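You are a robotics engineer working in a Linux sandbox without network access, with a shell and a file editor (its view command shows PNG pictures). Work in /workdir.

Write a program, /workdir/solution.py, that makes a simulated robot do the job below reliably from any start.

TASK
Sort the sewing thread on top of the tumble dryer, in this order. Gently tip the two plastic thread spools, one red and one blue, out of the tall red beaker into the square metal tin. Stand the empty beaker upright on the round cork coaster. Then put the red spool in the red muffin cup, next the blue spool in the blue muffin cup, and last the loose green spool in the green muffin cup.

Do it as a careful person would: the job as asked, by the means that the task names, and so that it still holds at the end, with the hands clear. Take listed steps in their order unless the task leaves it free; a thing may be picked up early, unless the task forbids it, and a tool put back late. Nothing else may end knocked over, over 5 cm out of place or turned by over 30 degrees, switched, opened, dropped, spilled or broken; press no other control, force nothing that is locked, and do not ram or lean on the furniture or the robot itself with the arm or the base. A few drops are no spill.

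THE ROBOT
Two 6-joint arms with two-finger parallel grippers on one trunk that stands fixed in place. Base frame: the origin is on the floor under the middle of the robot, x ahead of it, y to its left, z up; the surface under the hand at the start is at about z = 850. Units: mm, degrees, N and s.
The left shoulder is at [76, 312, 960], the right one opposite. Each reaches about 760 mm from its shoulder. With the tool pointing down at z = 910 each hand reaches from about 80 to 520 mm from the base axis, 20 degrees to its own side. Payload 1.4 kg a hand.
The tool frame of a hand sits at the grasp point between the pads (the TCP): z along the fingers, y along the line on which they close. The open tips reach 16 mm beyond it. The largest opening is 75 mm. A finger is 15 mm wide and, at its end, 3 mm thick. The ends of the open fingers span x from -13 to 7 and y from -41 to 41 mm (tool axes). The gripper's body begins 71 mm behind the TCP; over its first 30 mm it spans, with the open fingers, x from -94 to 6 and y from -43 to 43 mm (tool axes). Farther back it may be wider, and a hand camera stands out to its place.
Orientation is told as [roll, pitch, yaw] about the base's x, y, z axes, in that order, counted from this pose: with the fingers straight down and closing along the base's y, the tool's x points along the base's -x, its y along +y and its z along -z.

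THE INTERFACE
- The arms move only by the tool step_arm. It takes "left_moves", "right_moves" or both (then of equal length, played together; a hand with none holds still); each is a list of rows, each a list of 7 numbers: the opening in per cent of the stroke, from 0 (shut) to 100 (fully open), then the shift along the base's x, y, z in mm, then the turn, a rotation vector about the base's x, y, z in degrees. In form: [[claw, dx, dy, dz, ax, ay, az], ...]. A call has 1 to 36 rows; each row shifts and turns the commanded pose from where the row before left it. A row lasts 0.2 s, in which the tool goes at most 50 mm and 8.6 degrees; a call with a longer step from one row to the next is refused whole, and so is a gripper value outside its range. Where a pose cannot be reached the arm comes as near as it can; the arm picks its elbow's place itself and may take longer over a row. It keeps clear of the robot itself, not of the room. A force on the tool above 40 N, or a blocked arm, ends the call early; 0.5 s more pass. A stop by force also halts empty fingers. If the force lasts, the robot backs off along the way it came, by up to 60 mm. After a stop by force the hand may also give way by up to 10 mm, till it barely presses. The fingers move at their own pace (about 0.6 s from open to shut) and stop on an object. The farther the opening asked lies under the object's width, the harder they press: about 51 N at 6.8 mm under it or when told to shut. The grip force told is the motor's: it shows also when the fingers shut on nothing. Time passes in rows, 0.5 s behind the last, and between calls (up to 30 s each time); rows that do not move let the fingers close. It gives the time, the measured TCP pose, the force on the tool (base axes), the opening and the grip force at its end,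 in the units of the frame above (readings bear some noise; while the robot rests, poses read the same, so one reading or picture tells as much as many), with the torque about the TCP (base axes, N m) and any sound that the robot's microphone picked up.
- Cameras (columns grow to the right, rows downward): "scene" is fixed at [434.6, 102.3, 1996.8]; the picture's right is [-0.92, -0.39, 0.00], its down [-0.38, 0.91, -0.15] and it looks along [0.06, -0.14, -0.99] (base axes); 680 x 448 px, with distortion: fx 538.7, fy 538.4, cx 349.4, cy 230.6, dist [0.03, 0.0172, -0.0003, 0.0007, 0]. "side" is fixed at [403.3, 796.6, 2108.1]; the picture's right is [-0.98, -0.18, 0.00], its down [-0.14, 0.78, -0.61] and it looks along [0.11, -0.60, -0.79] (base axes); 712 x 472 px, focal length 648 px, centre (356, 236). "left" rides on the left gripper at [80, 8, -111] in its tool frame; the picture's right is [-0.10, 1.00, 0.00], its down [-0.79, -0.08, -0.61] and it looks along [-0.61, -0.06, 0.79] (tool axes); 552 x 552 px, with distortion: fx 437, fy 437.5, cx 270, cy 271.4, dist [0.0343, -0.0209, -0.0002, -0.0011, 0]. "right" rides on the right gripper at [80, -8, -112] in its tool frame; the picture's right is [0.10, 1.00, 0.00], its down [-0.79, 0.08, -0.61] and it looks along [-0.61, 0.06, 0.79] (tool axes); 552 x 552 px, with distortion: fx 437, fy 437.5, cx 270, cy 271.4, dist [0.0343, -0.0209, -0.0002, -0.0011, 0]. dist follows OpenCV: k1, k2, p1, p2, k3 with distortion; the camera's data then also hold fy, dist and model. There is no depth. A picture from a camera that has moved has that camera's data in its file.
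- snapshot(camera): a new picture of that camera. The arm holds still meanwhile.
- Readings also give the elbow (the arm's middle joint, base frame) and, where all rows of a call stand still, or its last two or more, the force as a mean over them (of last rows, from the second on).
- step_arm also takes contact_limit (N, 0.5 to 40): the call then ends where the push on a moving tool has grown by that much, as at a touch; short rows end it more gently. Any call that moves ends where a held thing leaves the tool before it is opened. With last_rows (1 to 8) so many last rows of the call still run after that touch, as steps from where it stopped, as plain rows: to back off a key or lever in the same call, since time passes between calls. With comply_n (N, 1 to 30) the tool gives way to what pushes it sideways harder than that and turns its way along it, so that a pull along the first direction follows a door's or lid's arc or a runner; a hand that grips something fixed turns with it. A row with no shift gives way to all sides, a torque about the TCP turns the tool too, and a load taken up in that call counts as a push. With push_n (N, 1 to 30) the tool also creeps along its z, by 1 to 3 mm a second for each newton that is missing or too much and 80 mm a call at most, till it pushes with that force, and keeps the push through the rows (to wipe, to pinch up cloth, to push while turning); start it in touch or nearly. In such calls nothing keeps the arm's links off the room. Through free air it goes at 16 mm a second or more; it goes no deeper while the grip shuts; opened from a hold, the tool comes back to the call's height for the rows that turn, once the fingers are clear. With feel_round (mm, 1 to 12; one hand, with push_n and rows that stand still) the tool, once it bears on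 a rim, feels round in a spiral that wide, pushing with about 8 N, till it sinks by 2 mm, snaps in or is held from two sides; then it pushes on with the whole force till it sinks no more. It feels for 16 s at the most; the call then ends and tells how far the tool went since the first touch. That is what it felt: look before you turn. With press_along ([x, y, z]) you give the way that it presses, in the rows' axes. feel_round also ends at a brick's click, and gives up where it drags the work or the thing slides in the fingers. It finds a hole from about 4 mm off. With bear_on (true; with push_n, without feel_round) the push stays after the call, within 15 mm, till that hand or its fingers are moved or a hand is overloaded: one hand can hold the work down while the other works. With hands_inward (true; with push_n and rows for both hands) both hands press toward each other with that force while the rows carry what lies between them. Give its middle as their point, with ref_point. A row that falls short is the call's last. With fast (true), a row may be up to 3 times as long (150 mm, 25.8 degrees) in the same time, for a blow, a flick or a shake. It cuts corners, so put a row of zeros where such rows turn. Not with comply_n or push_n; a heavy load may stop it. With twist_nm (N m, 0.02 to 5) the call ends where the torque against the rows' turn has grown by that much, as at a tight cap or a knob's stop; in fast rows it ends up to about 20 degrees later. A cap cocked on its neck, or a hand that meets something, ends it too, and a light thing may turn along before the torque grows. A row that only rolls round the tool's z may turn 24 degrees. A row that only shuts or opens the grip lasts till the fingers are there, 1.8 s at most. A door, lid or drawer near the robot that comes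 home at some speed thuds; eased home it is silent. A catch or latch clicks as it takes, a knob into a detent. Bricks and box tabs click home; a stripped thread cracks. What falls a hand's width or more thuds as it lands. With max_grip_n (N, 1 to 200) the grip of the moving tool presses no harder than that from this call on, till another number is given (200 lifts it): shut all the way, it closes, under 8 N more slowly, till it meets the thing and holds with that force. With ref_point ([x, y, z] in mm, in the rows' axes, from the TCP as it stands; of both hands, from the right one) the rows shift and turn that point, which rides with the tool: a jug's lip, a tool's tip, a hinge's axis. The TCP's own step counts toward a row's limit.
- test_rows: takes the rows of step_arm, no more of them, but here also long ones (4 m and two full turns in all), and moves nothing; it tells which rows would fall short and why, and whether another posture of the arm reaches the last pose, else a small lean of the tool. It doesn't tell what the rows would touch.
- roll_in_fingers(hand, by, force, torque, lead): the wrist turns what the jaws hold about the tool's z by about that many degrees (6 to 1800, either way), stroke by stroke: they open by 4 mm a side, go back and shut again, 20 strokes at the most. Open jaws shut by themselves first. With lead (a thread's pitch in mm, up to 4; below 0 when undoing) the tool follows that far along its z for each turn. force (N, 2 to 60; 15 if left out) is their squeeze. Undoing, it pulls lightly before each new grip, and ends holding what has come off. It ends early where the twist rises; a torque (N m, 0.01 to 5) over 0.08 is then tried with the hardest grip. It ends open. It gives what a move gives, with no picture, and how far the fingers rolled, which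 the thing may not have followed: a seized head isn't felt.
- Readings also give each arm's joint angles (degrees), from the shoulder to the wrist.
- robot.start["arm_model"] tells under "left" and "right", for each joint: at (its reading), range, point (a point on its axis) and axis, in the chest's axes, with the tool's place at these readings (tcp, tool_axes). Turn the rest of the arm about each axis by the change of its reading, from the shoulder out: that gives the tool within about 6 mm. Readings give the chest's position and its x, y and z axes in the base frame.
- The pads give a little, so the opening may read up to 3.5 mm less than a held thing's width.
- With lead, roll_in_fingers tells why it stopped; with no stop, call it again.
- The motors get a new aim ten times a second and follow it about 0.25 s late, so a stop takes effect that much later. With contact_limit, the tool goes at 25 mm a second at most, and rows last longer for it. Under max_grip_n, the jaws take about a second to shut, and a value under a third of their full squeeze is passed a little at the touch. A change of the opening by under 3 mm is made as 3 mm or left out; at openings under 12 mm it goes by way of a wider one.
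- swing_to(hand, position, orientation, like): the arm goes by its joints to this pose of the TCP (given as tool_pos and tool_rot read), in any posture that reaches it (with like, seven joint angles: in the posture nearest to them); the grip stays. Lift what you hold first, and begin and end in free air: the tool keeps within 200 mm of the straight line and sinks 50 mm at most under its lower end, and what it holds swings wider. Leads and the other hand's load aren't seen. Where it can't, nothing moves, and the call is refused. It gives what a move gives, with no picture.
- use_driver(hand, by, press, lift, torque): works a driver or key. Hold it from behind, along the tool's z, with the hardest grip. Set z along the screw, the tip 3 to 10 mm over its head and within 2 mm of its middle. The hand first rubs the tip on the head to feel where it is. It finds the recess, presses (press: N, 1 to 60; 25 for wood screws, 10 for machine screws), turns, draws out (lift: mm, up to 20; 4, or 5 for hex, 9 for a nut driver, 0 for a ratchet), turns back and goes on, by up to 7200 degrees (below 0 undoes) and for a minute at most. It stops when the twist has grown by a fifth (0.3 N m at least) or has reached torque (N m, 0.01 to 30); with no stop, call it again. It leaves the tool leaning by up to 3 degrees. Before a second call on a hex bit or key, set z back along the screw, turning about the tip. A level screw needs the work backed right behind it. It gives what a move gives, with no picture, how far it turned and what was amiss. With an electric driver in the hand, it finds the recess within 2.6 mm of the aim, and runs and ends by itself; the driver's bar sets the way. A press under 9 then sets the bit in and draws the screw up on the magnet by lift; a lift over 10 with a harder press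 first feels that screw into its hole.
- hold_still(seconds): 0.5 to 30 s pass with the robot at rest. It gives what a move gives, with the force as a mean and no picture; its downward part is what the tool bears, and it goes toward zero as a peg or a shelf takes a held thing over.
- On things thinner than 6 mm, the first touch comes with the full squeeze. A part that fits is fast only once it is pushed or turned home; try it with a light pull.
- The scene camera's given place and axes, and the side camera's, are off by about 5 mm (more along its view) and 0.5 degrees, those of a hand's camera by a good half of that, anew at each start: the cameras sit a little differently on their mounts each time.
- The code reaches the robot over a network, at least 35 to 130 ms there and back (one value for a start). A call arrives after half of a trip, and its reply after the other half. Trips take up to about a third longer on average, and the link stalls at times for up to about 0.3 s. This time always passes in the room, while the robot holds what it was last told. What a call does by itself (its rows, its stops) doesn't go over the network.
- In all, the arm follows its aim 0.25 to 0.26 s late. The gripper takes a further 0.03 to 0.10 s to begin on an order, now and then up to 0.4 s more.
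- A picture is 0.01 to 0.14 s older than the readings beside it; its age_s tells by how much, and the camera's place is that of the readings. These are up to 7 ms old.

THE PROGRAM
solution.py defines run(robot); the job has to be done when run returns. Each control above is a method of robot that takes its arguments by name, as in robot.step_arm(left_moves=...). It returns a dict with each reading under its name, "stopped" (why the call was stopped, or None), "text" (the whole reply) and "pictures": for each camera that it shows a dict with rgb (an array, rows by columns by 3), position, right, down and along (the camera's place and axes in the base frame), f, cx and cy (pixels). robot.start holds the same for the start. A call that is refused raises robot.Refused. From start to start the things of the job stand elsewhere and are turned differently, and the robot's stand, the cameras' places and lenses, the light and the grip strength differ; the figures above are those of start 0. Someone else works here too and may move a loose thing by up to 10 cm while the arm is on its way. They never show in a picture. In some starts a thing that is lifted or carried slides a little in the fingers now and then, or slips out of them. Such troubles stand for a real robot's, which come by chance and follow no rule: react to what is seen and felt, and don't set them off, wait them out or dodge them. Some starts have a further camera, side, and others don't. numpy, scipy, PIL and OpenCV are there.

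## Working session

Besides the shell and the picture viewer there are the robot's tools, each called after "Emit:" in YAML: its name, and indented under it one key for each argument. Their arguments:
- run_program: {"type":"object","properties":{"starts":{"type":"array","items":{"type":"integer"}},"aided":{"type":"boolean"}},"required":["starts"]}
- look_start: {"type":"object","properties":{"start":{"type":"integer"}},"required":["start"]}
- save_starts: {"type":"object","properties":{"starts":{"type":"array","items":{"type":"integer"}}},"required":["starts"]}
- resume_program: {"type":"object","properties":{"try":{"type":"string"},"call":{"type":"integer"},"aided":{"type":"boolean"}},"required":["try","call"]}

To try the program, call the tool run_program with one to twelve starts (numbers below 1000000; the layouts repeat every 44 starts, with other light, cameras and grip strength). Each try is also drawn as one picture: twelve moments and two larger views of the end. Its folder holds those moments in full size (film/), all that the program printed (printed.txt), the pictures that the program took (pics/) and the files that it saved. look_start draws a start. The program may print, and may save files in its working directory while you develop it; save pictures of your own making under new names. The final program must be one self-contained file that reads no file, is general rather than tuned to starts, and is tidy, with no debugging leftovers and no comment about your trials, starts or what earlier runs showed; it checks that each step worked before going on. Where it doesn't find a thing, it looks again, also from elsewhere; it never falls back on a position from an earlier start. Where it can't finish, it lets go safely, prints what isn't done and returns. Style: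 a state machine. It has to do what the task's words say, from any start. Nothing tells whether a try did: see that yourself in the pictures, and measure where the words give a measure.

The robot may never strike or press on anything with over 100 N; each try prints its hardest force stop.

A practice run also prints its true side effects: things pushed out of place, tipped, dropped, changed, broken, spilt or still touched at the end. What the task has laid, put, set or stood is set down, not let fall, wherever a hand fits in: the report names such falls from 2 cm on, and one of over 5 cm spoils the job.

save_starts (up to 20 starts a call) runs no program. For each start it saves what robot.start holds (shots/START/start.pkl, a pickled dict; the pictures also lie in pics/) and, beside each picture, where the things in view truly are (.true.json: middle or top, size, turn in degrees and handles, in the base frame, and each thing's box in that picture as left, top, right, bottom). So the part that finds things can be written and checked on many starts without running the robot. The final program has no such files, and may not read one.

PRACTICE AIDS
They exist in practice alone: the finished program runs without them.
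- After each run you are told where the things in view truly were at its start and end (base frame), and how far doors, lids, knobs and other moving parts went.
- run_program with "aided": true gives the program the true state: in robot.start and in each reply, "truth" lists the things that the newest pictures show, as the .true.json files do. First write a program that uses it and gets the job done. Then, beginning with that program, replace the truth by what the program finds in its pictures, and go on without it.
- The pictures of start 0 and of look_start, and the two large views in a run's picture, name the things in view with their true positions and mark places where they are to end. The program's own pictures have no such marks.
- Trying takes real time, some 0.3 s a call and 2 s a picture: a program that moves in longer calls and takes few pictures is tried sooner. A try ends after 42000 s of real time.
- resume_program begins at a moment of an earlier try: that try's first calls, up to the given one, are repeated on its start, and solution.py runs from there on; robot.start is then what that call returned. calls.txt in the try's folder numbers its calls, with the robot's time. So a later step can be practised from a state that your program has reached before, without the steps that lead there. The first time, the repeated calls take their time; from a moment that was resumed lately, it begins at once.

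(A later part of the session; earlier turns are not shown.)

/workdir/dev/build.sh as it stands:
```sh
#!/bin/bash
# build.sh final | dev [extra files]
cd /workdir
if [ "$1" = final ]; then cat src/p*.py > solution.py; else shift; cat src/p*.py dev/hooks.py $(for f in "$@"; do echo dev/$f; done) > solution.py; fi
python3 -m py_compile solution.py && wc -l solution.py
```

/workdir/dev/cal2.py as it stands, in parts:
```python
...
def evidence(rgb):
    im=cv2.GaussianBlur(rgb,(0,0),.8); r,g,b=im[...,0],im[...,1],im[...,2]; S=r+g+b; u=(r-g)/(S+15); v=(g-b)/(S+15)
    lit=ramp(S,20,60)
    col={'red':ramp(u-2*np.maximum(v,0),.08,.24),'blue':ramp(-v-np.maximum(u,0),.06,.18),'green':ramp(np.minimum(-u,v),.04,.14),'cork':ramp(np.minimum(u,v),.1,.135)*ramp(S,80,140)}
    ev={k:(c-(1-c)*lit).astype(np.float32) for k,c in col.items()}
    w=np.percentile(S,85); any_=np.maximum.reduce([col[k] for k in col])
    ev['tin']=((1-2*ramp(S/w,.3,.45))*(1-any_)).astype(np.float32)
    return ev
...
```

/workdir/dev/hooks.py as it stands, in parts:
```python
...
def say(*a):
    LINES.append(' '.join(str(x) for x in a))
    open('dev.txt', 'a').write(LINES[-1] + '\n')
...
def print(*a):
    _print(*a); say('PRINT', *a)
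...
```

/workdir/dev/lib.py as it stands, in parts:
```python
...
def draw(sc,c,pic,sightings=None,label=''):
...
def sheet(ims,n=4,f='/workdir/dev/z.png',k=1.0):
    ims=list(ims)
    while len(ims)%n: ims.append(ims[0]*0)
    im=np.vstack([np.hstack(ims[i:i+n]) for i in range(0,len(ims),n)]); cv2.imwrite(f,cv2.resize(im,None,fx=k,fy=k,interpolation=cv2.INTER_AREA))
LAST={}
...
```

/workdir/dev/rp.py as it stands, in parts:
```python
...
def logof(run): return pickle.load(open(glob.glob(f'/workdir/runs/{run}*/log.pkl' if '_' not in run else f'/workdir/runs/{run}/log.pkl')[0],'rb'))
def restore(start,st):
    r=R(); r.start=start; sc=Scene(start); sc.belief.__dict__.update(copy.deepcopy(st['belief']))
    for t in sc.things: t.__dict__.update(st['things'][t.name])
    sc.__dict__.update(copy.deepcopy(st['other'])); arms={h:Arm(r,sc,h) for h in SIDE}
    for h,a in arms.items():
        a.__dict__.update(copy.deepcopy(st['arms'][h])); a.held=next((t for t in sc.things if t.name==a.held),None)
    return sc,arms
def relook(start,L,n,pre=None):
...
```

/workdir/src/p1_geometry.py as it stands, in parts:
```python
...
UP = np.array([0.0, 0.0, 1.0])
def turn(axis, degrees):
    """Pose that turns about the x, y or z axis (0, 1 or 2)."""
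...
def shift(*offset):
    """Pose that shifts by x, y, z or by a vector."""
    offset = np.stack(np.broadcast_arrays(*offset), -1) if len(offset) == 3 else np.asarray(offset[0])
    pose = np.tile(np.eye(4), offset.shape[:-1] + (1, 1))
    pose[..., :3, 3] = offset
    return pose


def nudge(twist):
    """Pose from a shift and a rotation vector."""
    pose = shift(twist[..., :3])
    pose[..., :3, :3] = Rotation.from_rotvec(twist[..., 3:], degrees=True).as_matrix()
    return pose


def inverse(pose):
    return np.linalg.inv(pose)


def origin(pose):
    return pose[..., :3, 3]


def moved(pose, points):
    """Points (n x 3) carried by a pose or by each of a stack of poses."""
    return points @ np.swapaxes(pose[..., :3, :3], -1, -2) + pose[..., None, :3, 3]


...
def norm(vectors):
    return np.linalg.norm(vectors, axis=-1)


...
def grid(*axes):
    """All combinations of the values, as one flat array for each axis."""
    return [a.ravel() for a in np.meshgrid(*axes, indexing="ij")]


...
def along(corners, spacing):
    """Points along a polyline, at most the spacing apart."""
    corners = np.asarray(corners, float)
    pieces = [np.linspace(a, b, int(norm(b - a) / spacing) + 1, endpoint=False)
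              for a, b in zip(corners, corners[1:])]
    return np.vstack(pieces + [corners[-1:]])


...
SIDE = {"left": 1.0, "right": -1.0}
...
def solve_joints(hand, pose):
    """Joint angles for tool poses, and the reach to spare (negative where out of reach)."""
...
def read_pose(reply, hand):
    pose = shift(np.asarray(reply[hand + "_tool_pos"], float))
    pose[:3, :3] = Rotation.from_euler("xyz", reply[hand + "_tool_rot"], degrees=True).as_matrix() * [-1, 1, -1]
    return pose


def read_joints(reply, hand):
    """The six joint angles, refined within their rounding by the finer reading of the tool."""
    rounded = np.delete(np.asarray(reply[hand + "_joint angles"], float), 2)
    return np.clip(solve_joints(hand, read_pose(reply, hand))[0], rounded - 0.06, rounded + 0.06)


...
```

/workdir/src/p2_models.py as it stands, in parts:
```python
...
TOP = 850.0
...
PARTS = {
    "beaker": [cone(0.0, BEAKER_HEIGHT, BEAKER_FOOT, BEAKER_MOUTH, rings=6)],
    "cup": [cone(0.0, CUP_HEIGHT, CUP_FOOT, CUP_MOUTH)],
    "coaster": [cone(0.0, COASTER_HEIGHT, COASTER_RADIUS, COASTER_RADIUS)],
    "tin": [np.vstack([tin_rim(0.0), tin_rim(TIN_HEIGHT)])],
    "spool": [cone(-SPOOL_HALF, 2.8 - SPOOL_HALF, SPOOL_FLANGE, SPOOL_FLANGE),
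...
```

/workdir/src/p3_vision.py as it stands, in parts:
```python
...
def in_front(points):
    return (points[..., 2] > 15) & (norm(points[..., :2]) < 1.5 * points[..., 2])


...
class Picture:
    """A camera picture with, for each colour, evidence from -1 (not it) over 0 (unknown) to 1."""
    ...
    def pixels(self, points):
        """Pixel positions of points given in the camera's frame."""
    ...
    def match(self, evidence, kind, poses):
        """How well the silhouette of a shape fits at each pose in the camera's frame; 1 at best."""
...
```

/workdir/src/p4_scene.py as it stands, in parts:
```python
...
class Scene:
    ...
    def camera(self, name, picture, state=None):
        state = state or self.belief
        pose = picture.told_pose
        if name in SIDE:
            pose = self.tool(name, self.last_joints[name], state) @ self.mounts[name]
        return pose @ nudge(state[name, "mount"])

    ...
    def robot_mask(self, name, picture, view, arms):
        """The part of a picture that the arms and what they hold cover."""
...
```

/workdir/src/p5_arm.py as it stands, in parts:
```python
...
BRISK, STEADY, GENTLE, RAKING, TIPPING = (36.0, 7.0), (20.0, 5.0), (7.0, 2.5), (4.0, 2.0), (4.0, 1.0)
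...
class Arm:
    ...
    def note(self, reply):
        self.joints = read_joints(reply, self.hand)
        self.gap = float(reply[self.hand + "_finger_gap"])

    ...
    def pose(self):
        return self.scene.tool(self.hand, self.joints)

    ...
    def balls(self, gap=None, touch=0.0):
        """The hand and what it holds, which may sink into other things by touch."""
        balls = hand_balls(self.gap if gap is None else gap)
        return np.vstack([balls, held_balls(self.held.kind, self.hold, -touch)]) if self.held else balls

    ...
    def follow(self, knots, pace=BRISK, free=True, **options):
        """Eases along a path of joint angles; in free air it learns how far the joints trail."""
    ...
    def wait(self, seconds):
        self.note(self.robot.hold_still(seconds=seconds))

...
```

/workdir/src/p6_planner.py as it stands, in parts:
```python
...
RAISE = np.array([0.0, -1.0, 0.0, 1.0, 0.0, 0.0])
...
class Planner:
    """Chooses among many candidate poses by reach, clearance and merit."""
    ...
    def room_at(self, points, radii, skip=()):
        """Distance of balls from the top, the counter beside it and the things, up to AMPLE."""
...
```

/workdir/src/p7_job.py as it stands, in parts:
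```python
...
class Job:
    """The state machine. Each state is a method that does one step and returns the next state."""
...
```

```bash
cd /workdir/dev; python3 - <<'EOF' 2>&1 | cut -c1-220
from rp import *
np.set_printoptions(suppress=True,precision=1,linewidth=200)
start,L=logof('010_start6')
ims=[]
for n in (214,227):
    rep=next(c for c in L if c[0]=='call' and c[1]==n)[4]
    pic=Picture(rep['pictures']['right'])
    l=next(l for l in L if l[0]=='look' and l[1]==n)
    sc,arms=restore(start,l[4]); C=sc.camera('right',pic)
    im=pic.rgb.astype(np.uint8).copy()
    tab=along([[400,-315,850],[974,-315,850],[974,285,850],[400,285,850]],10)
    for P,col in ((C,(255,0,255)),(pic.told_pose,(0,255,255))):
        for pts in (tab,moved(shift(797,-273,850.),PARTS['cup'][0])):
            q=moved(inverse(P),pts); q=q[in_front(q)]
            for u in pic.pixels(q): cv2.circle(im,tuple(u.round().astype(int).tolist()),1,col,-1)
    ims.append(im)
    print(n,{k:v for k,v in rep['pictures']['right'].items() if k!='rgb'})
cv2.imwrite('z.png',np.hstack(ims)[...,::-1])
for c in L:
    if c[0]=='call' and c[1] in (224,225,226,228): print(c[1],c[4]['right_tool_pos'],c[4]['right_tool_rot'],c[4]['right_ft_force'],c[4]['right_ft_torque'])
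EOF
```

```text
214 {'position': array([ 656.8, -305.8,  915.2]), 'right': array([-0.2,  0.9, -0.3]), 'down': array([-0.3,  0.3,  0.9]), 'along': array([0.9, 0.3, 0.2]), 'f': 437.0, 'cx': 270.0, 'cy': 271.4, 'fy': 437.5, 'dist': array([
227 {'position': array([ 603.6, -347.3,  942.2]), 'right': array([-0.4,  0.7, -0.5]), 'down': array([-0.2,  0.5,  0.8]), 'along': array([ 0.9,  0.4, -0.1]), 'f': 437.0, 'cx': 270.0, 'cy': 271.4, 'fy': 437.5, 'dist': arra
224 [789.7, -270.5, 945.8] [-34.3, -63.5, 40.5] [-8.4, -0.3, -0.2] [0.03, -0.12, -0.03]
225 [789.6, -270.5, 935.9] [-33.4, -62.9, 39.7] [7.3, 0.3, -0.7] [-0.01, 0.05, -0.02]
226 [726.2, -288.3, 925.4] [-38.2, -41.4, 53.1] [15.2, 2.5, 0.1] [0.05, 0.14, 0.03]
228 [726.7, -288.6, 925.8] [-38.5, -41.7, 53.3] [10.3, 0.8, 1.5] [0.03, 0.11, -0.01]
```

View /workdir/dev/z.png

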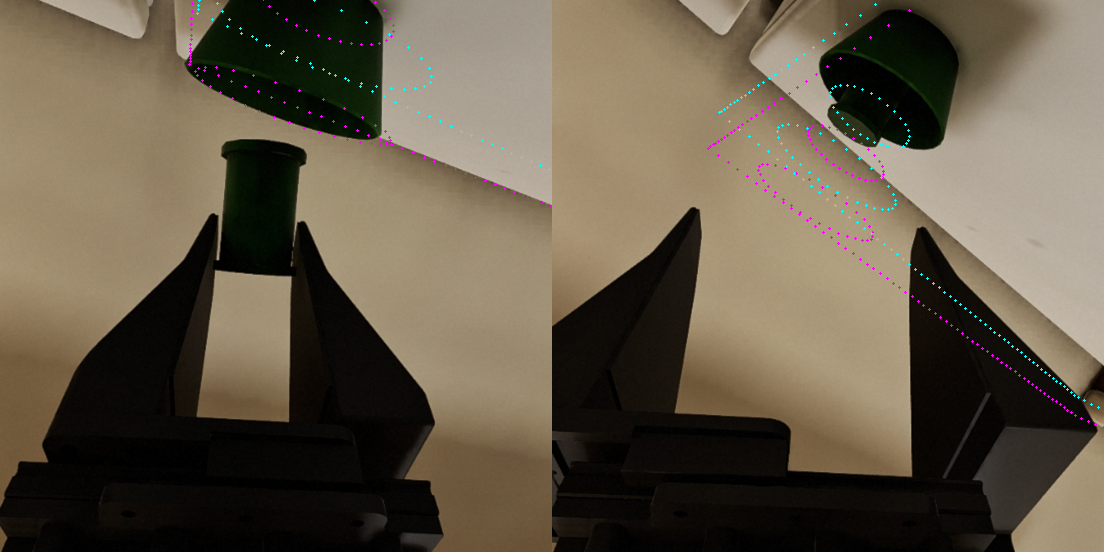

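```bash
cd /workdir/dev; cat > align.py <<'EOF'
from rp import *
np.set_printoptions(suppress=True,precision=1,linewidth=200)
a,b=grid(np.arange(-18,18.1,1.5),np.arange(-12,12.1,1.5)); zero=np.argmin(a*a+b*b)
for run in sys.argv[1:]:
    start,L=logof(run); calls={c[1]:c for c in L if c[0]=='call'}; tot=0
    for l in L:
        if l[0]=='look' and l[2] in SIDE and l[1]<330:
            pic=Picture(calls[l[1]][4]['pictures'][l[2]]); sc,arms=restore(start,l[4]); view=inverse(sc.camera(l[2],pic)); tot+=1
            hid=sc.robot_mask(l[2],pic,view,arms); S=np.zeros(len(a))
            for t in sc.things:
                if t.located and t.kind in('cup','coaster','beaker'):
                    S+=pic.match(pic.evidence[t.colour]*~hid,t.kind,turn(0,a)@turn(1,b)@view@sc.pose(t)).clip(0.3)-0.3
            i=S.argmax()
            if S[i]-S[zero]>0.25 and np.hypot(a[i],b[i])>2: print(run,l[1],l[2],'off',a[i],b[i],'gain %.2f/%.2f'%(S[i],S[zero]),sc.last_joints[l[2]],l[5],'prev',calls[l[1]-1][2],len(calls[l[1]-1][3].get(l[2]+'_moves',[])))
    print(run,tot,'looks')
EOF
python3 align.py $(cd ../runs; ls -d 010*) 2>&1 | cut -c1-220
```

```text
010_start1 30 looks
010_start11 56 looks
010_start13 85 right off -3.0 -1.5 gain 0.31/0.00 [ 26.5  60.4  16.1  80.3  77.4 -50.4] ['tin', 'red spool', 'blue spool'] prev step_arm 4
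010_start13 146 right off -9.0 -4.5 gain 0.58/0.00 [ 17.6  49.   50.9  55.9  93.1 -32.6] ['green spool'] prev step_arm 5
010_start13 34 looks
010_start16 33 looks
010_start20 44 looks
010_start24 141 right off -10.5 4.5 gain 0.29/0.00 [ 31.1  62.8  23.9  64.8 112.5  44.2] ['tin'] prev step_arm 7
010_start24 70 looks
010_start34 210 right off 3.0 3.0 gain 0.52/0.00 [  4.6  58.9  45.   25.9  74.2 -52. ] [] prev step_arm 7
010_start34 37 looks
010_start38 8 right off -6.0 -3.0 gain 1.11/0.00 [ -3.5 -19.2 104.6  73.7  78.9 -26.6] [] prev snapshot 0
010_start38 45 right off -6.0 -3.0 gain 0.71/0.00 [ -3.5 -19.4 105.   73.6  78.8 -26.6] [] prev snapshot 0
010_start38 54 right off -6.0 -3.0 gain 0.83/0.00 [ -3.4 -19.4 105.   73.6  78.8 -26.6] [] prev snapshot 0
010_start38 63 right off -6.0 -3.0 gain 0.87/0.00 [ -3.4 -19.4 105.   73.6  78.8 -26.6] [] prev snapshot 0
010_start38 72 right off -6.0 -3.0 gain 1.04/0.00 [ -3.4 -19.4 105.   73.6  78.8 -26.6] [] prev snapshot 0
010_start38 81 right off -6.0 -3.0 gain 1.17/0.00 [ -3.4 -19.4 105.   73.6  78.8 -26.6] [] prev snapshot 0
010_start38 90 right off -6.0 -3.0 gain 1.27/0.00 [ -3.4 -19.4 105.   73.6  78.8 -26.6] [] prev snapshot 0
010_start38 99 right off -6.0 -3.0 gain 1.34/0.00 [ -3.4 -19.4 105.   73.6  78.8 -26.6] [] prev snapshot 0
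010_start38 108 right off -6.0 -3.0 gain 1.38/0.00 [ -3.4 -19.4 105.   73.5  78.8 -26.6] [] prev snapshot 0
010_start38 117 right off -6.0 -3.0 gain 1.38/0.00 [ -3.4 -19.5 105.1  73.6  78.8 -26.6] [] prev snapshot 0
010_start38 126 right off -6.0 -3.0 gain 1.39/0.00 [ -3.4 -19.5 105.1  73.5  78.8 -26.6] [] prev snapshot 0
010_start38 135 right off -6.0 -3.0 gain 1.40/0.00 [ -3.4 -19.5 105.1  73.5  78.8 -26.6] [] prev snapshot 0
010_start38 144 right off -6.0 -3.0 gain 1.40/0.00 [ -3.4 -19.5 105.1  73.5  78.8 -26.6] [] prev snapshot 0
010_start38 153 right off -6.0 -3.0 gain 1.40/0.00 [ -3.4 -19.5 105.   73.5  78.8 -26.6] [] prev snapshot 0
010_start38 162 right off -6.0 -3.0 gain 1.40/0.00 [ -3.4 -19.5 105.   73.5  78.8 -26.6] [] prev snapshot 0
010_start38 36 looks
010_start5 27 looks
010_start6 227 right off 10.5 9.0 gain 0.52/0.00 [  3.2  56.4  49.3  19.8  90.1 -35. ] [] prev step_arm 7
010_start6 68 looks
```

```bash
cd /workdir/dev; python3 - <<'EOF' 2>&1 | cut -c1-220
from rp import *
np.set_printoptions(suppress=True,precision=1,linewidth=200)
ims=[]
for run,n in (('010_start13',146),('010_start24',141),('010_start34',210)):
    start,L=logof(run); calls={c[1]:c for c in L if c[0]=='call'}
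    l=next(l for l in L if l[0]=='look' and l[1]==n)
    for k in range(n-3,n+3):
        c=calls[k]; r=c[4]; p=r.get('pictures',{})
        print(k,c[2],{k:(len(v) if isinstance(v,list) else v) for k,v in c[3].items()},r.get('time_s'),r.get('right_joint angles'),r.get('right_ft_force'),[(k,v.get('age_s')) for k,v in p.items()])
    sc,arms,pic,c=relook(start,L,n); ims.append(draw(sc,c,pic,LAST['s'],run[4:]+' '+str(n))); print(sc.last_joints['right'])
sheet(ims,3,k=.85)
EOF
```

```text
143 step_arm {'right_moves': 7} 222.6 [12.6, 65.5, 0.0, 20.9, 63.7, 73.6, -27.5] [6.8, 2.2, 0.4] []
144 step_arm {'right_moves': 2} 223.7 [12.7, 65.6, 0.0, 21.5, 63.6, 73.6, -27.4] [1.3, 0.0, 0.0] []
145 step_arm {'right_moves': 5} 225.3 [17.6, 49.1, 0.0, 50.4, 55.9, 93.1, -32.6] [5.7, 1.6, -2.3] []
146 snapshot {'camera': 'right'} None None None [('right', 0.024)]
147 step_arm {'right_moves': 13} 228.8 [-2.8, -19.7, 0.0, 104.1, 71.8, 79.0, -26.0] [2.4, 0.4, 2.4] []
148 snapshot {'camera': 'scene'} None None None [('scene', 0.082)]
146 right [('green spool', [578.0, -229.0, 35.0])] odd [] missing ['blue cup']
[ 17.6  49.   50.9  55.9  93.1 -32.6]
138 step_arm {'right_moves': 13} 214.8 [24.1, 50.2, 0.0, 35.7, 73.7, 88.6, 37.5] [7.0, 2.9, 2.0] []
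139 snapshot {'camera': 'right'} None None None [('right', 0.031)]
140 step_arm {'right_moves': 7} 217.4 [31.0, 63.0, 0.0, 22.9, 65.3, 112.4, 44.2] [-25.8, -16.1, -10.5] []
141 snapshot {'camera': 'right'} None None None [('right', 0.055)]
142 snapshot {'camera': 'scene'} None None None [('scene', 0.055)]
143 snapshot {'camera': 'side'} None None None [('side', 0.069)]
141 right ['tin'] odd ['red spool', 'blue spool'] missing ['blue cup']
[ 31.1  62.8  23.9  64.8 112.5  44.2]
207 step_arm {'right_moves': 7} 340.8 [8.8, 74.4, 0.0, 26.1, 5.2, 74.3, -53.2] [-6.6, -0.7, 0.5] []
208 step_arm {'right_moves': 2} 342.0 [8.8, 74.7, 0.0, 24.9, 5.8, 74.3, -53.2] [-9.3, -1.0, -0.3] []
209 step_arm {'right_moves': 7} 344.0 [4.5, 58.9, 0.0, 44.9, 26.0, 74.1, -52.0] [16.7, 2.4, 1.0] []
210 snapshot {'camera': 'right'} None None None [('right', 0.085)]
211 step_arm {'right_moves': 16} 348.6 [-3.3, -19.8, 0.0, 105.7, 72.4, 79.0, -25.9] [2.1, 1.6, 3.6] []
212 step_arm {'left_moves': 14} 352.1 [-3.4, -19.8, 0.0, 105.7, 72.4, 79.0, -25.9] [2.5, 0.0, 1.3] []
210 right [] odd [] missing []
[  4.6  58.9  45.   25.9  74.2 -52. ]
```

View /workdir/dev/z.png

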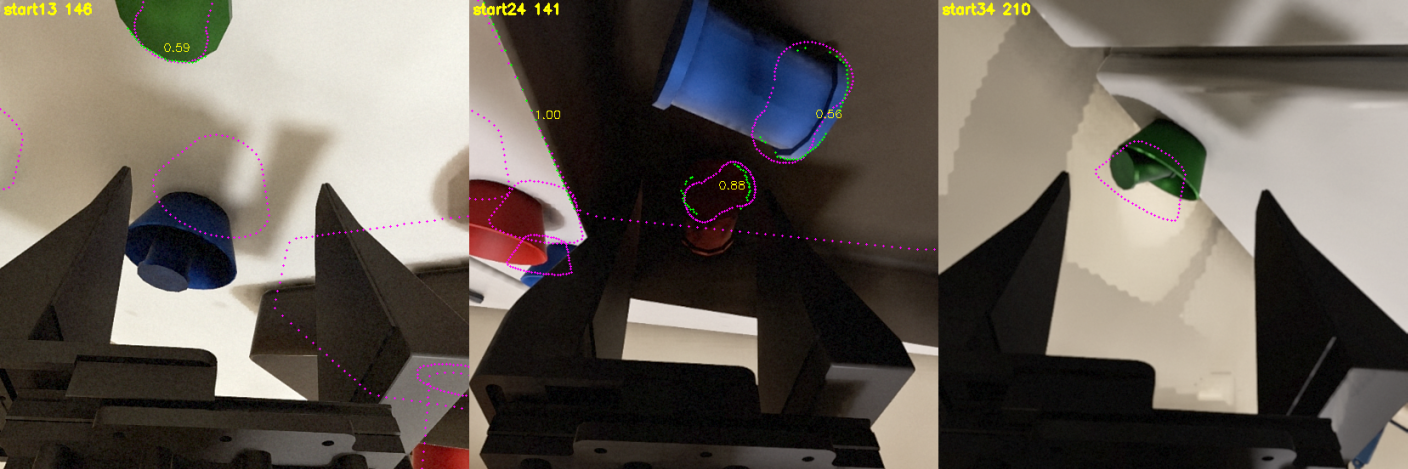

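```bash
cd /workdir/dev; cat > stretch.py <<'EOF'
def _run(self):
    robot=self.robot; hand='right'; arm=self.right
    pose = read_pose(robot.start, hand)
    rises = np.linspace(0.0, max(TOP + 150.0 - pose[2, 3], 0.0), 6)[1:]
    arm.follow(solve_joints(hand, shift(rises[:, None] * UP) @ pose)[0], STEADY)
    A=np.array([3.3,74.5,21.1,16.8,90,-15.7]); B=np.array([3.2,56.7,49.1,20.3,90,-35]); H=B+15*RAISE
    ims=[]
    def shot(tag):
        p=robot.snapshot(camera=hand)['pictures'][hand]; im=np.array(p['rgb'])[:300].copy()
        cv2.putText(im,tag,(5,20),0,.6,(255,255,0),2); ims.append(im); say(tag,arm.joints,p['age_s'],robot.last['right_ft_force'],robot.last['time_s'])
    arm.follow([H]); arm.follow([B]); shot('B from above')
    arm.follow([A],GENTLE); shot('A'); arm.wait(1.0); shot('A later')
    arm.follow([B]); shot('B from A'); arm.wait(.5); shot('B +0.5'); arm.wait(2.); shot('B +2.5')
    arm.follow([A],GENTLE); arm.follow([B],GENTLE); shot('B from A gently')
    arm.follow([H]); arm.follow([B]); shot('B from above')
    arm.follow([(A+B)/2],GENTLE); arm.follow([B]); shot('B from half')
    cv2.imwrite('sheet.png',np.vstack([np.hstack(ims[i:i+3]) for i in (0,3,6)])[...,::-1])
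Job.run=_run
EOF
./build.sh dev stretch.py
```

```text
1955 solution.py
```

Emit:
run_program:
  starts: [6]
  aided: true

```text
start 6: the program ran to its end; ended at 33 s after 23 calls; force stops 0; side effects: none; picture: runs/011_start6/film.png
truly, at the start (base frame, mm): plastic beaker middle [729.0, 228.0, 915.0], turned -140.0 degrees; square cake tin middle [584.0, 7.0, 875.0], turned -167.0 degrees; coaster middle [497.0, 223.0, 852.0], turned 48.0 degrees; thread spool middle [739.0, 237.0, 875.0], turned -146.0 degrees; silicone muffin cup middle [511.0, -174.0, 866.0], turned 5.0 degrees; thread spool middle [719.0, 220.0, 878.0], turned -145.0 degrees; silicone muffin cup middle [629.0, -190.0, 866.0], turned 0.0 degrees; thread spool middle [498.0, -308.0, 870.0], turned 91.0 degrees; silicone muffin cup middle [797.0, -273.0, 866.0], turned 140.0 degrees; tumble dryer start button middle [394.0, -275.0, 760.0], slid to -0.0 (shut 0.0, open 2.0); tumble dryer power button middle [394.0, -170.0, 760.0], slid to -0.0 (shut 0.0, open 2.0); washing machine soap drawer middle [497.0, -454.0, 770.0], slid to 0.0 (shut 0.0, open 200.0); tumble dryer water tank middle [468.0, 168.0, 768.0], slid to 0.0 (shut 0.0, open 200.0); tumble dryer program dial middle [386.0, -15.0, 776.0], turned to -0.0 degrees (shut 0.0, open 315.0); gym towel middle [640.0, -510.0, 856.0], its own corners [[852.0, -587.0, 853.0], [852.0, -580.0, 859.0], [431.0, -580.0, 859.0], [431.0, -584.0, 853.0]], 52% lying open; linen napkin middle [571.0, 521.0, 914.0], its own corners [[413.0, 344.0, 916.0], [736.0, 365.0, 915.0], [722.0, 687.0, 917.0], [399.0, 667.0, 915.0]], 100% lying open
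truly, at the end (base frame, mm): plastic beaker middle [729.0, 228.0, 915.0], turned -140.0 degrees; square cake tin middle [584.0, 7.0, 875.0], turned -167.0 degrees; coaster middle [497.0, 223.0, 852.0], turned 48.0 degrees; thread spool middle [739.0, 237.0, 875.0], turned -146.0 degrees; silicone muffin cup middle [511.0, -174.0, 866.0], turned 5.0 degrees; thread spool middle [719.0, 220.0, 878.0], turned -145.0 degrees; silicone muffin cup middle [629.0, -190.0, 866.0], turned 0.0 degrees; thread spool middle [498.0, -308.0, 870.0], turned 91.0 degrees; silicone muffin cup middle [797.0, -273.0, 866.0], turned 140.0 degrees; tumble dryer water tank middle [468.0, 168.0, 768.0], slid to 0.0 (shut 0.0, open 200.0); gym towel middle [640.0, -510.0, 856.0], its own corners [[852.0, -587.0, 853.0], [852.0, -580.0, 859.0], [431.0, -580.0, 859.0], [431.0, -584.0, 853.0]], 52% lying open; washing machine soap drawer middle [497.0, -454.0, 770.0], slid to 0.0 (shut 0.0, open 200.0); tumble dryer program dial middle [386.0, -15.0, 776.0], turned to -0.0 degrees (shut 0.0, open 315.0); linen napkin middle [571.0, 521.0, 914.0], its own corners [[413.0, 344.0, 916.0], [736.0, 365.0, 915.0], [722.0, 687.0, 917.0], [399.0, 667.0, 915.0]], 100% lying open; laundry cabinet right drawer middle [554.0, 547.0, 778.0], slid to 0.0 (shut 0.0, open 370.0)
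truly, parts that move: tumble dryer start button slides from 0 (shut) to 2 (open) mm: -0 at the start, -0 to -0 on the way, -0 at the end; tumble dryer power button slides from 0 (shut) to 2 (open) mm: -0 at the start, -0 to -0 on the way, -0 at the end; washing machine soap drawer slides from 0 (shut) to 200 (open) mm: 0 at the start, 0 to 0 on the way, 0 at the end; tumble dryer water tank slides from 0 (shut) to 200 (open) mm: 0 at the start, 0 to 0 on the way, 0 at the end; tumble dryer program dial turns from 0 (shut) to 315 (open) degrees: -0 at the start, -0 to -0 on the way, -0 at the end; laundry cabinet right drawer slides from 0 (shut) to 370 (open) mm: 0 at the start, 0 to 0 on the way, 0 at the end
calls 23 robot time 33.0 real 99 cpu 1
```

```bash
cd /workdir/runs; cat 011*/dev.txt; python3 -c "
import cv2; im=cv2.imread('011_start6/sheet.png'); cv2.imwrite('/workdir/dev/z.png',cv2.resize(im,None,fx=.7,fy=.7))"
```

```text
B from above [  3.4  56.1  50.3  20.3  90.3 -35. ] 0.038 [-9.5, -1.8, -0.4] 7.4
A [  3.1  74.8  22.4  15.7  90.1 -15.6] 0.02 [-10.4, -0.7, -0.3] 10.8
A later [  3.1  74.8  21.6  15.8  90.1 -15.6] 0.046 [-8.8, -0.4, 0.6] 12.6
B from A [  3.3  57.   47.5  21.8  89.9 -34.9] 0.026 [5.9, 0.2, 1.3] 14.6
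B +0.5 [  3.3  57.   48.   21.6  89.9 -34.9] 0.028 [11.0, 1.1, 1.0] 15.9
B +2.5 [  3.3  57.   48.   21.6  89.9 -34.9] 0.019 [10.2, 0.9, 2.5] 18.7
B from A gently [  3.2  57.5  48.7  20.6  90.1 -34.8] 0.022 [9.8, 0.5, 0.2] 25.1
B from above [  3.1  56.7  48.5  21.4  89.8 -35.2] 0.044 [-14.2, 0.4, -1.3] 29.0
B from half [  3.2  56.7  48.1  20.9  90.  -35.2] 0.05 [13.6, 2.1, 1.4] 33.0
calls 23 robot time 33.0 real 99 cpu 1
```

View /workdir/dev/z.png

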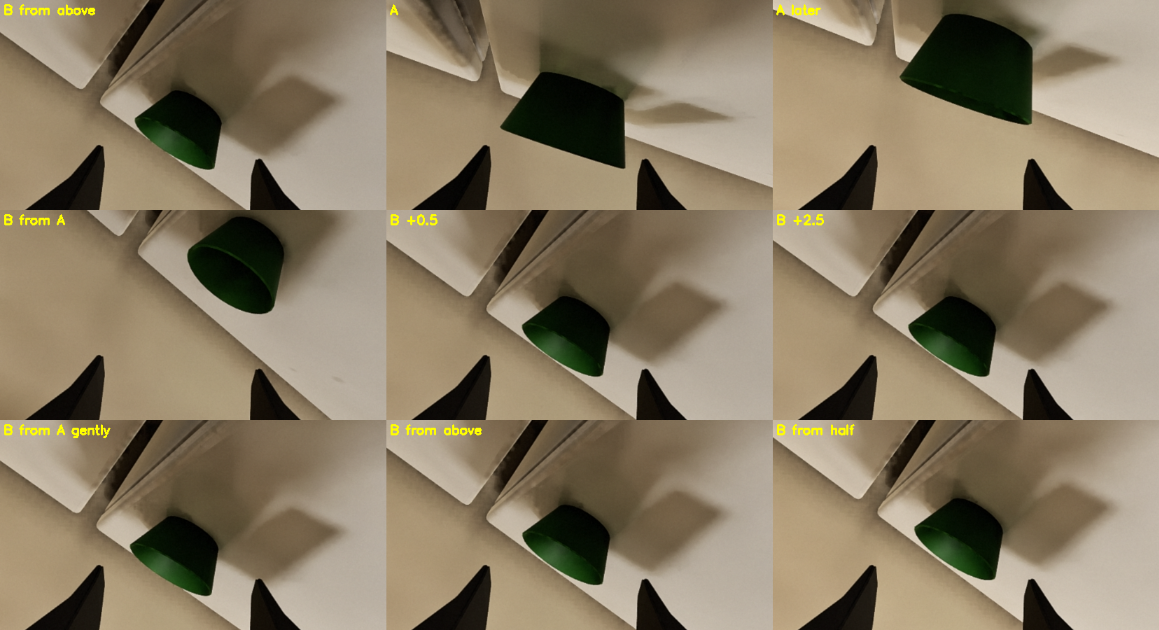

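```bash
cd /workdir/runs; sed -n '/take_beaker/,/== pour/p' 010_start24/dev.txt | head -14 | cut -c1-160; echo ...; awk '/== take_spool/{f=1} f' 010_start24/dev.txt | sed -n 1,52p | grep -v "scene:\|side:" | cut -c1-160
```

```text
== take_beaker #9 t=9.2
  #11 left: bea coa tin jump [-1.4 -0.2  1.5] 
  #13 left: bea coa tin jump [ 1.3  0.7 -2.8] 
  #15 left: bea jump [-2.7 -2.1 -1.6] 
      true beaker [757 165 915] yaw -66.0 tilt 0
      true spool [751 177 875] yaw -72.0 tilt 0
      true spool [762 152 877] yaw -71.0 tilt 3
  #23 in(8) [756.8 165.8 914. ] head -1 pitch 26 lean 0 gap 75 room 16.0 merit -0.8 miss [ 0.2 -0.3  6.3]
PRINT Setback: something is in the way of the grip on the beaker
== recover #23 t=29.1
      true spool [756 155 877] yaw -79.0 tilt 3
  #31 scene: bea rc bc gc coa tin gs  
  #32 side: bea rc bc gc coa tin  
  #33 left: bea coa tin gs  
...
== take_spool #77 t=120.0
  #79 right: tin rs bs+3[503 -38  -4]S jump [ 2.5 -6.8  3.7] 
      true spool [547 -53 868] yaw 148.0 tilt 90
  #81 STOP stopped in row 5 (right hand): the force on the tool passed its limit at 40 N (the readings are from after the stop); the commanded pose is now the m
PRINT Setback: the right arm stopped: stopped in row 5 (right hand): the force on the tool passed its limit at 40 N (the readings are from after the stop); the 
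== recover #81 t=128.8
      true spool [551 -68 868] yaw 96.0 tilt 90
      true spool [505 -38 868] yaw 146.0 tilt 90
  #91 left: bea coa tin gs  
  #92 right: rc bc tin  
== take_spool #92 t=139.5
  #94 right: rc bc tin rs bs  
== free_spool #94 t=143.5
  #97 right: rc bc gc tin rs bs  
  #109 in(12) [525.1 -46.2 886.3] head -25 pitch 38 lean 0 gap 38 room 0.0 merit 13.8 miss [2.6 1.4 6.6]
      true spool [555 -70 868] yaw 94.0 tilt 90
== take_spool #111 t=175.2
  #113 right: bc gc tin rs+19[548 -73   0]S bs  
  #117 right: tin bs+18[514 -26  56]  
      true spool [555 -63 868] yaw 96.0 tilt 90
  #125 in(7) [547.4 -75.7 890.3] head 70 pitch 63 lean 0 gap 38 room 0.9 merit 5.1 miss [0.1 0.8 3.4]
      true spool [577 -57 868] yaw 77.0 tilt 90
  #126 close gap 0.0 force 9.6
PRINT Setback: the fingers missed the red spool
== recover #126 t=199.9
  #136 left: bea coa tin+3[552  10  73] gs  
  #137 right: rc bc tin rs gs  
== take_spool #137 t=210.8
  #139 right: bs+9[513 -35  56] rs+14[588 -54 165]  
  #141 right: tin MISSING-bc  
      true tin [550   5 875] yaw -107.0 tilt 0
      true spool [503 -42 868] yaw 146.0 tilt 90
      true tin [551  20 875] yaw -107.0 tilt 0
      true spool [587 -10 868] yaw -106.0 tilt 90
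      true spool [504 -28 868] yaw 146.0 tilt 90
  #148 STOP stopped in row 2 (right hand): the force on the tool passed its limit at 40 N (the readings are from after the stop); the commanded pose is now the 
PRINT Setback: the right arm stopped: stopped in row 2 (right hand): the force on the tool passed its limit at 40 N (the readings are from after the stop); the 
== recover #148 t=229.1
  #158 left: bea coa tin gs  
  #159 right: rc bc tin rs gs  
== take_spool #159 t=239.9
  #161 right: bea tin rs+3[588  -9 164] bs+4[505 -30  56] jump [-0.7 -2.7 -0.6] 
```

```bash
cd /workdir/dev; cat > calls.py <<'EOF'
from rp import *
np.set_printoptions(suppress=True,precision=1,linewidth=200)
run=sys.argv[1]; a,b=map(int,sys.argv[2:4]); start,L=logof(run); st=None
for l in L:
    if l[0]=='look': st=l[4]
    if l[0]=='call' and a<=l[1]<=b and 'time_s' in l[4]:
        r=l[4]; h='left' if 'left_moves' in l[3] else 'right'; sc,arms=restore(start,st); arm=arms[h]; arm.note(r); pl=Planner(sc)
        B=arm.balls(); P=arm.pose; rm=pl.room_at(moved(P,B[:,:3]),B[:,3])
        print(l[1],l[2][:4],h[0],len(l[3].get(h+'_moves',[])),'t',r['time_s'],'J',arm.joints,'tcp',origin(P),'F',r[h+'_ft_force'],'gap',arm.gap,'room %.0f'%rm.min(),B[rm.argmin()].round())
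EOF
python3 calls.py 010_start24 78 83;  python3 calls.py 010_start24 138 148; python3 calls.py 010_start24 14 23
```

```text
78 step r 13 t 123.5 J [27.2 48.2 42.9 65.7 88.9  3.1] tcp [516.2 -64.6 942.6] F [1.1, 0.6, 0.1] gap 75.0 room 27 [  7. -38.  16.   0.]
80 step r 7 t 127.0 J [ 27.5  62.   19.7  73.6  78.1 -29.6] tcp [547.6 -45.2 935.1] F [-14.9, -8.2, -2.3] gap 36.0 room 26 [ 7. 21. 16.  0.]
81 step r 5 t 128.8 J [ 27.1  61.6  27.4  71.4  78.3 -29.3] tcp [538.2 -54.7 902.5] F [7.4, 3.0, 3.0] gap 36.0 room 2 [ 7. 22.  8.  0.]
82 hold r 0 t 129.9 J [ 27.1  62.   27.   72.2  78.3 -29.3] tcp [536.  -55.8 900.2] F [10.4, 5.8, 2.4] gap 36.0 room 1 [ 7. 23.  4.  0.]
83 swin r 0 t 130.7 J [ 27.1  61.5  27.9  72.1  78.2 -29.4] tcp [534.6 -56.6 900.9] F [7.8, 3.3, 1.4] gap 36.0 room 1 [ 7. 22.  8.  0.]
138 step r 13 t 214.8 J [24.1 50.2 35.7 73.7 88.6 37.5] tcp [516.9 -73.9 961.4] F [7.0, 2.9, 2.0] gap 74.7 room 30 [  7.  37. -70.   0.]
140 step r 7 t 217.4 J [ 31.   63.1  22.8  65.4 112.5  44.3] tcp [579.4 -43.7 920.4] F [-25.8, -16.1, -10.5] gap 47.7 room 25 [  7. -24.  16.   0.]
144 step r 15 t 222.1 J [ -2.4 -20.2 108.5  71.1  82.1 -26.7] tcp [ 278.5 -310.9 1031.5] F [3.8, 2.2, 3.7] gap 74.7 room 30 [  7.  37. -70.   0.]
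146 step r 15 t 226.5 J [ 32.6  60.8  23.1  69.7 120.2  38.5] tcp [565.3 -63.9 943.3] F [-7.0, -4.7, 3.8] gap 35.6 room 30 [  7.  18. -70.   0.]
147 step r 6 t 228.3 J [ 34.   64.   25.3  71.1 119.3  39.7] tcp [547.  -55.8 901.9] F [-19.2, -14.5, -3.9] gap 35.6 room 8 [  7. -23.   4.   0.]
148 step r 6 t 229.1 J [ 34.   65.4  26.5  72.  120.3  39.5] tcp [540.9 -63.7 884.8] F [8.4, 6.0, 0.5] gap 35.6 room -2 [  7. -21.  16.   0.]
14 step l 9 t 17.7 J [ 14.3  46.7  72.2  -1.1 100.9   5. ] tcp [695.2 167.4 932.5] F [2.2, -0.6, 0.7] gap 75.0 room 21 [ -7. -38.  16.   0.]
16 step l 3 t 19.1 J [ 14.1  47.5  71.2  -0.9 101.2   4.9] tcp [695.5 168.1 928.1] F [-6.8, 1.8, -0.5] gap 75.0 room 21 [ -7. -38.  16.   0.]
17 step l 7 t 21.1 J [ 13.5  56.9  55.6   4.9 100.4   4.6] tcp [728.8 164.1 922.1] F [-10.8, 2.9, -0.8] gap 75.0 room 1 [-7. 38. 16.  0.]
18 step l 3 t 22.2 J [ 13.4  56.8  56.4   5.3 100.5   4.6] tcp [725.7 166.5 915.6] F [1.6, -1.2, -0.7] gap 75.0 room 5 [ -7. -38.  16.   0.]
19 step l 3 t 23.4 J [ 13.3  56.8  55.8   4.6 100.3   4.6] tcp [729.3 166.5 922.1] F [-2.3, 0.4, -0.6] gap 75.0 room 3 [ -7. -38.  16.   0.]
20 step l 3 t 24.6 J [ 13.6  56.7  56.    5.6 100.7   4.4] tcp [725.9 165.  918.5] F [7.3, -1.7, 0.1] gap 75.0 room 3 [-7. 38. 16.  0.]
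21 step l 3 t 25.9 J [ 13.2  56.8  56.2   4.6 100.    4.9] tcp [728.4 167.  919.3] F [7.2, -2.2, 0.8] gap 75.0 room 3 [ -7. -38.  16.   0.]
22 step l 7 t 27.9 J [ 12.8  67.1  37.1  12.7 100.1   4.5] tcp [756.  165.5 918.8] F [-8.9, 1.5, -0.6] gap 75.0 room 1 [-55.  40. -28.   0.]
23 step l 3 t 29.1 J [ 12.8  67.5  35.9  13.4 100.1   4.5] tcp [756.9 165.5 920.3] F [-9.1, 1.6, -0.3] gap 75.0 room 1 [-52.  40. -25.   0.]
```

```bash
cd /workdir/dev; cat > cmds.py <<'EOF'
from rp import *
import re
np.set_printoptions(suppress=True,precision=1,linewidth=200)
run=sys.argv[1]; h=sys.argv[2]; a,b=map(int,sys.argv[3:5]); start,L=logof(run)
cmd=read_pose(start,h)
for l in L:
    if l[0]=='look' and a-3<=l[1]<=b and l[2]==h: A=l[4]['arms'][h]; print('trail',A['trail'][1],A['trail'][-1],'lead',A['lead'])
    if l[0]!='call': continue
    _,n,name,kw,r=l
    for row in kw.get(h+'_moves',[]):
        t=nudge(np.array(row[1:])); cmd=cmd.copy(); cmd[:3,:3]=t[:3,:3]@cmd[:3,:3]; cmd[:3,3]+=t[:3,3]
        if a<=n<=b: print('   ',n,origin(cmd),solve_joints(h,cmd)[0])
    if r.get('stopped') and h+'_moves' in kw: cmd=read_pose(r,h)
    if a<=n<=b and 'time_s' in r: print(n,'read',origin(read_pose(r,h)),read_joints(r,h),r['time_s'])
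EOF
python3 cmds.py 010_start24 right 80 81; python3 cmds.py 010_start24 right 140 140 | tail -4;  python3 cmds.py 010_start24 right 146 148 | tail -18
```

```text
trail [0.2 0.3 0.9 0.8 0.2 0.2] [-0.2 -0.6  0.2  0.2 -0.5 -0.5] lead [0.2 0.3 0.3 0.3 0.2 0.2]
    80 [513.2 -56.  947.8] [27.5 49.4 41.6 67.2 87.6  0.4]
    80 [515.8 -53.4 945. ] [27.5 51.4 38.6 68.6 86.1 -3.9]
    80 [519.5 -49.5 940.4] [ 27.5  54.3  34.2  70.5  83.9 -10.3]
    80 [523.  -45.6 935.5] [ 27.5  57.2  29.8  72.5  81.7 -16.8]
    80 [526.2 -41.5 930.2] [ 27.6  60.2  25.4  74.5  79.4 -23.3]
    80 [528.2 -38.8 926.5] [ 27.6  62.1  22.4  75.8  77.9 -27.7]
    80 [529.1 -37.4 924.6] [ 27.6  63.1  20.9  76.5  77.2 -29.8]
80 read [544.2 -33.3 943.4] [ 27.5  62.   19.7  73.6  78.1 -29.6] 127.0
    81 [532.7 -39.1 923.4] [ 27.2  63.2  21.1  75.7  77.1 -29.2]
    81 [530.4 -40.3 920.4] [ 27.2  63.4  21.4  76.1  77.  -29.2]
    81 [526.9 -42.2 915.9] [ 27.1  63.6  21.7  76.8  76.9 -29.1]
    81 [524.5 -43.4 913. ] [ 27.1  63.8  21.9  77.2  76.8 -29. ]
    81 [523.3 -44.1 911.5] [ 27.   63.9  22.1  77.5  76.8 -29. ]
81 read [535.6 -42.6 909.5] [ 27.1  61.6  27.4  71.4  78.3 -29.3] 128.8
    140 [569.6 -33.7 967. ] [ 31.2  59.9  21.1  68.8 112.7  44.2]
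    140 [577.3 -29.1 948. ] [ 31.2  62.3  21.1  66.5 112.7  44.2]
    140 [580.9 -26.9 938.4] [ 31.2  63.4  21.1  65.4 112.7  44.2]
140 read [577.7 -29.8 931.8] [ 31.   63.1  22.8  65.4 112.5  44.3] 217.4
    146 [556.9 -61.7 954.2] [ 30.8  58.5  25.6  70.9 115.7  34.5]
    146 [560.1 -43.8 940.2] [ 32.5  62.6  21.5  70.9 117.4  37.6]
    146 [561.2 -34.9 933. ] [ 33.4  64.6  19.4  70.9 118.3  39.2]
146 read [564.1 -49.1 951. ] [ 32.6  60.8  23.1  69.7 120.2  38.5] 226.5
    147 [559.  -35.1 943.7] [ 33.4  62.8  20.4  70.9 118.2  39.2]
    147 [558.  -32.8 940.4] [ 33.6  63.3  20.1  71.  117.9  39.3]
    147 [556.5 -29.2 935.5] [ 33.9  64.1  19.6  71.2 117.5  39.5]
    147 [554.9 -25.8 930.5] [ 34.1  64.8  19.1  71.4 117.   39.6]
    147 [553.8 -23.5 927.3] [ 34.3  65.3  18.7  71.5 116.8  39.7]
    147 [553.3 -22.3 925.6] [ 34.4  65.6  18.5  71.6 116.6  39.7]
147 read [546.  -40.5 908.4] [ 34.   64.   25.3  71.1 119.3  39.7] 228.3
    148 [549.8 -40.4 905.1] [ 33.1  65.6  22.5  71.9 116.8  39.8]
    148 [552.1 -39.3 910.9] [ 33.   65.3  21.8  71.8 116.6  39.6]
    148 [555.4 -37.9 916.8] [ 32.9  65.3  20.7  71.6 116.4  39.5]
    148 [558.5 -36.6 922.8] [ 32.8  65.3  19.6  71.5 116.2  39.3]
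    148 [560.5 -35.7 926.8] [ 32.7  65.2  18.9  71.4 116.1  39.2]
    148 [561.5 -35.3 928.8] [ 32.7  65.2  18.5  71.3 116.   39.2]
148 read [540.3 -48.3 890.5] [ 34.   65.4  26.5  72.  120.3  39.5] 229.1
```

```bash
cd /workdir/dev; cat > j3.py <<'EOF'
from rp import *
np.set_printoptions(suppress=True,precision=1,linewidth=200)
D=[]
for f in sorted(glob.glob('/workdir/runs/0[01]*/log.pkl')):
    run=f.split('/')[-2]
    if run[:3] not in sys.argv[1:]: continue
    start,L=logof(run); cmd={h:read_pose(start,h) for h in SIDE}
    for l in L:
        if l[0]!='call': continue
        _,n,name,kw,r=l
        if r.get('stopped') or any('out of reach' in k for k in r): break
        for h in SIDE:
            if h+'_moves' in kw:
                lo=999
                for row in kw[h+'_moves']:
                    t=nudge(np.array(row[1:])); c=cmd[h].copy(); c[:3,:3]=t[:3,:3]@c[:3,:3]; c[:3,3]+=t[:3,3]; cmd[h]=c
                q=solve_joints(h,cmd[h])[0]; P=read_pose(r,h)
                D.append([q[2],*(q-read_joints(r,h)),norm(origin(P)-origin(cmd[h])),norm(np.array(r[h+'_ft_force']))])
D=np.array(D)
for a,b in ((10,20),(20,23),(23,26),(26,29),(29,32),(32,36),(36,40),(40,46),(46,55),(55,70),(70,100),(100,170)):
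    m=(D[:,0]>=a)&(D[:,0]<b)
    if m.any(): print(a,b,m.sum(),'mean',D[m,2:5].mean(0),'sd',D[m,2:5].std(0),'pos miss 50/90/max',np.percentile(D[m,7],[50,90,100]),'F',np.percentile(D[m,8],[50,90,100]))
EOF
python3 j3.py 007 008 010
```

```text
10 20 10 mean [ 1.3 -1.5  0.6] sd [0.9 1.7 1. ] pos miss 50/90/max [ 5.   7.6 10.2] F [6.  8.9 9.1]
20 23 69 mean [-0.1  0.2  0.8] sd [1.1 2.  2.9] pos miss 50/90/max [ 5.3 25.4 41.7] F [ 5.   9.  17.2]
23 26 99 mean [-0.3  0.5 -0.1] sd [1.2 2.3 1.8] pos miss 50/90/max [ 5.1 11.  32.8] F [ 5.8 11.  14. ]
26 29 92 mean [-0.  -0.1  0.2] sd [0.8 1.5 1.5] pos miss 50/90/max [ 5.6 11.1 32.8] F [ 7.1 12.5 15.7]
29 32 113 mean [-0.1 -0.  -0.2] sd [0.9 1.4 1. ] pos miss 50/90/max [ 4.9 10.5 18.3] F [ 7.  11.6 15.4]
32 36 119 mean [-0.   0.1 -0.1] sd [0.8 1.2 0.8] pos miss 50/90/max [ 6.2 12.3 23.7] F [ 6.3 11.  14.9]
36 40 90 mean [ 0.   0.1 -0.1] sd [1.  1.3 1. ] pos miss 50/90/max [ 5.7  9.6 41.9] F [ 6.6 12.8 16.5]
40 46 284 mean [ 0.1  0.2 -0.2] sd [1.2 1.6 1.3] pos miss 50/90/max [ 5.7 12.7 53.3] F [ 6.8 13.1 17. ]
46 55 336 mean [ 0.1 -0.  -0. ] sd [1.  0.9 0.9] pos miss 50/90/max [ 5.9 10.8 77.7] F [ 6.3 12.3 16.9]
55 70 322 mean [-0.   0.1 -0.3] sd [1.  1.5 1.5] pos miss 50/90/max [ 5.5 11.7 23.6] F [ 6.  10.1 14.4]
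70 100 583 mean [ 0.1  0.1 -0.2] sd [0.9 0.9 1.2] pos miss 50/90/max [ 5.5 11.4 58.8] F [ 3.9  7.6 12.5]
100 170 602 mean [-0.1  0.2 -0. ] sd [0.8 0.7 0.9] pos miss 50/90/max [ 4.   8.9 78.8] F [ 3.4  5.6 20.9]
```

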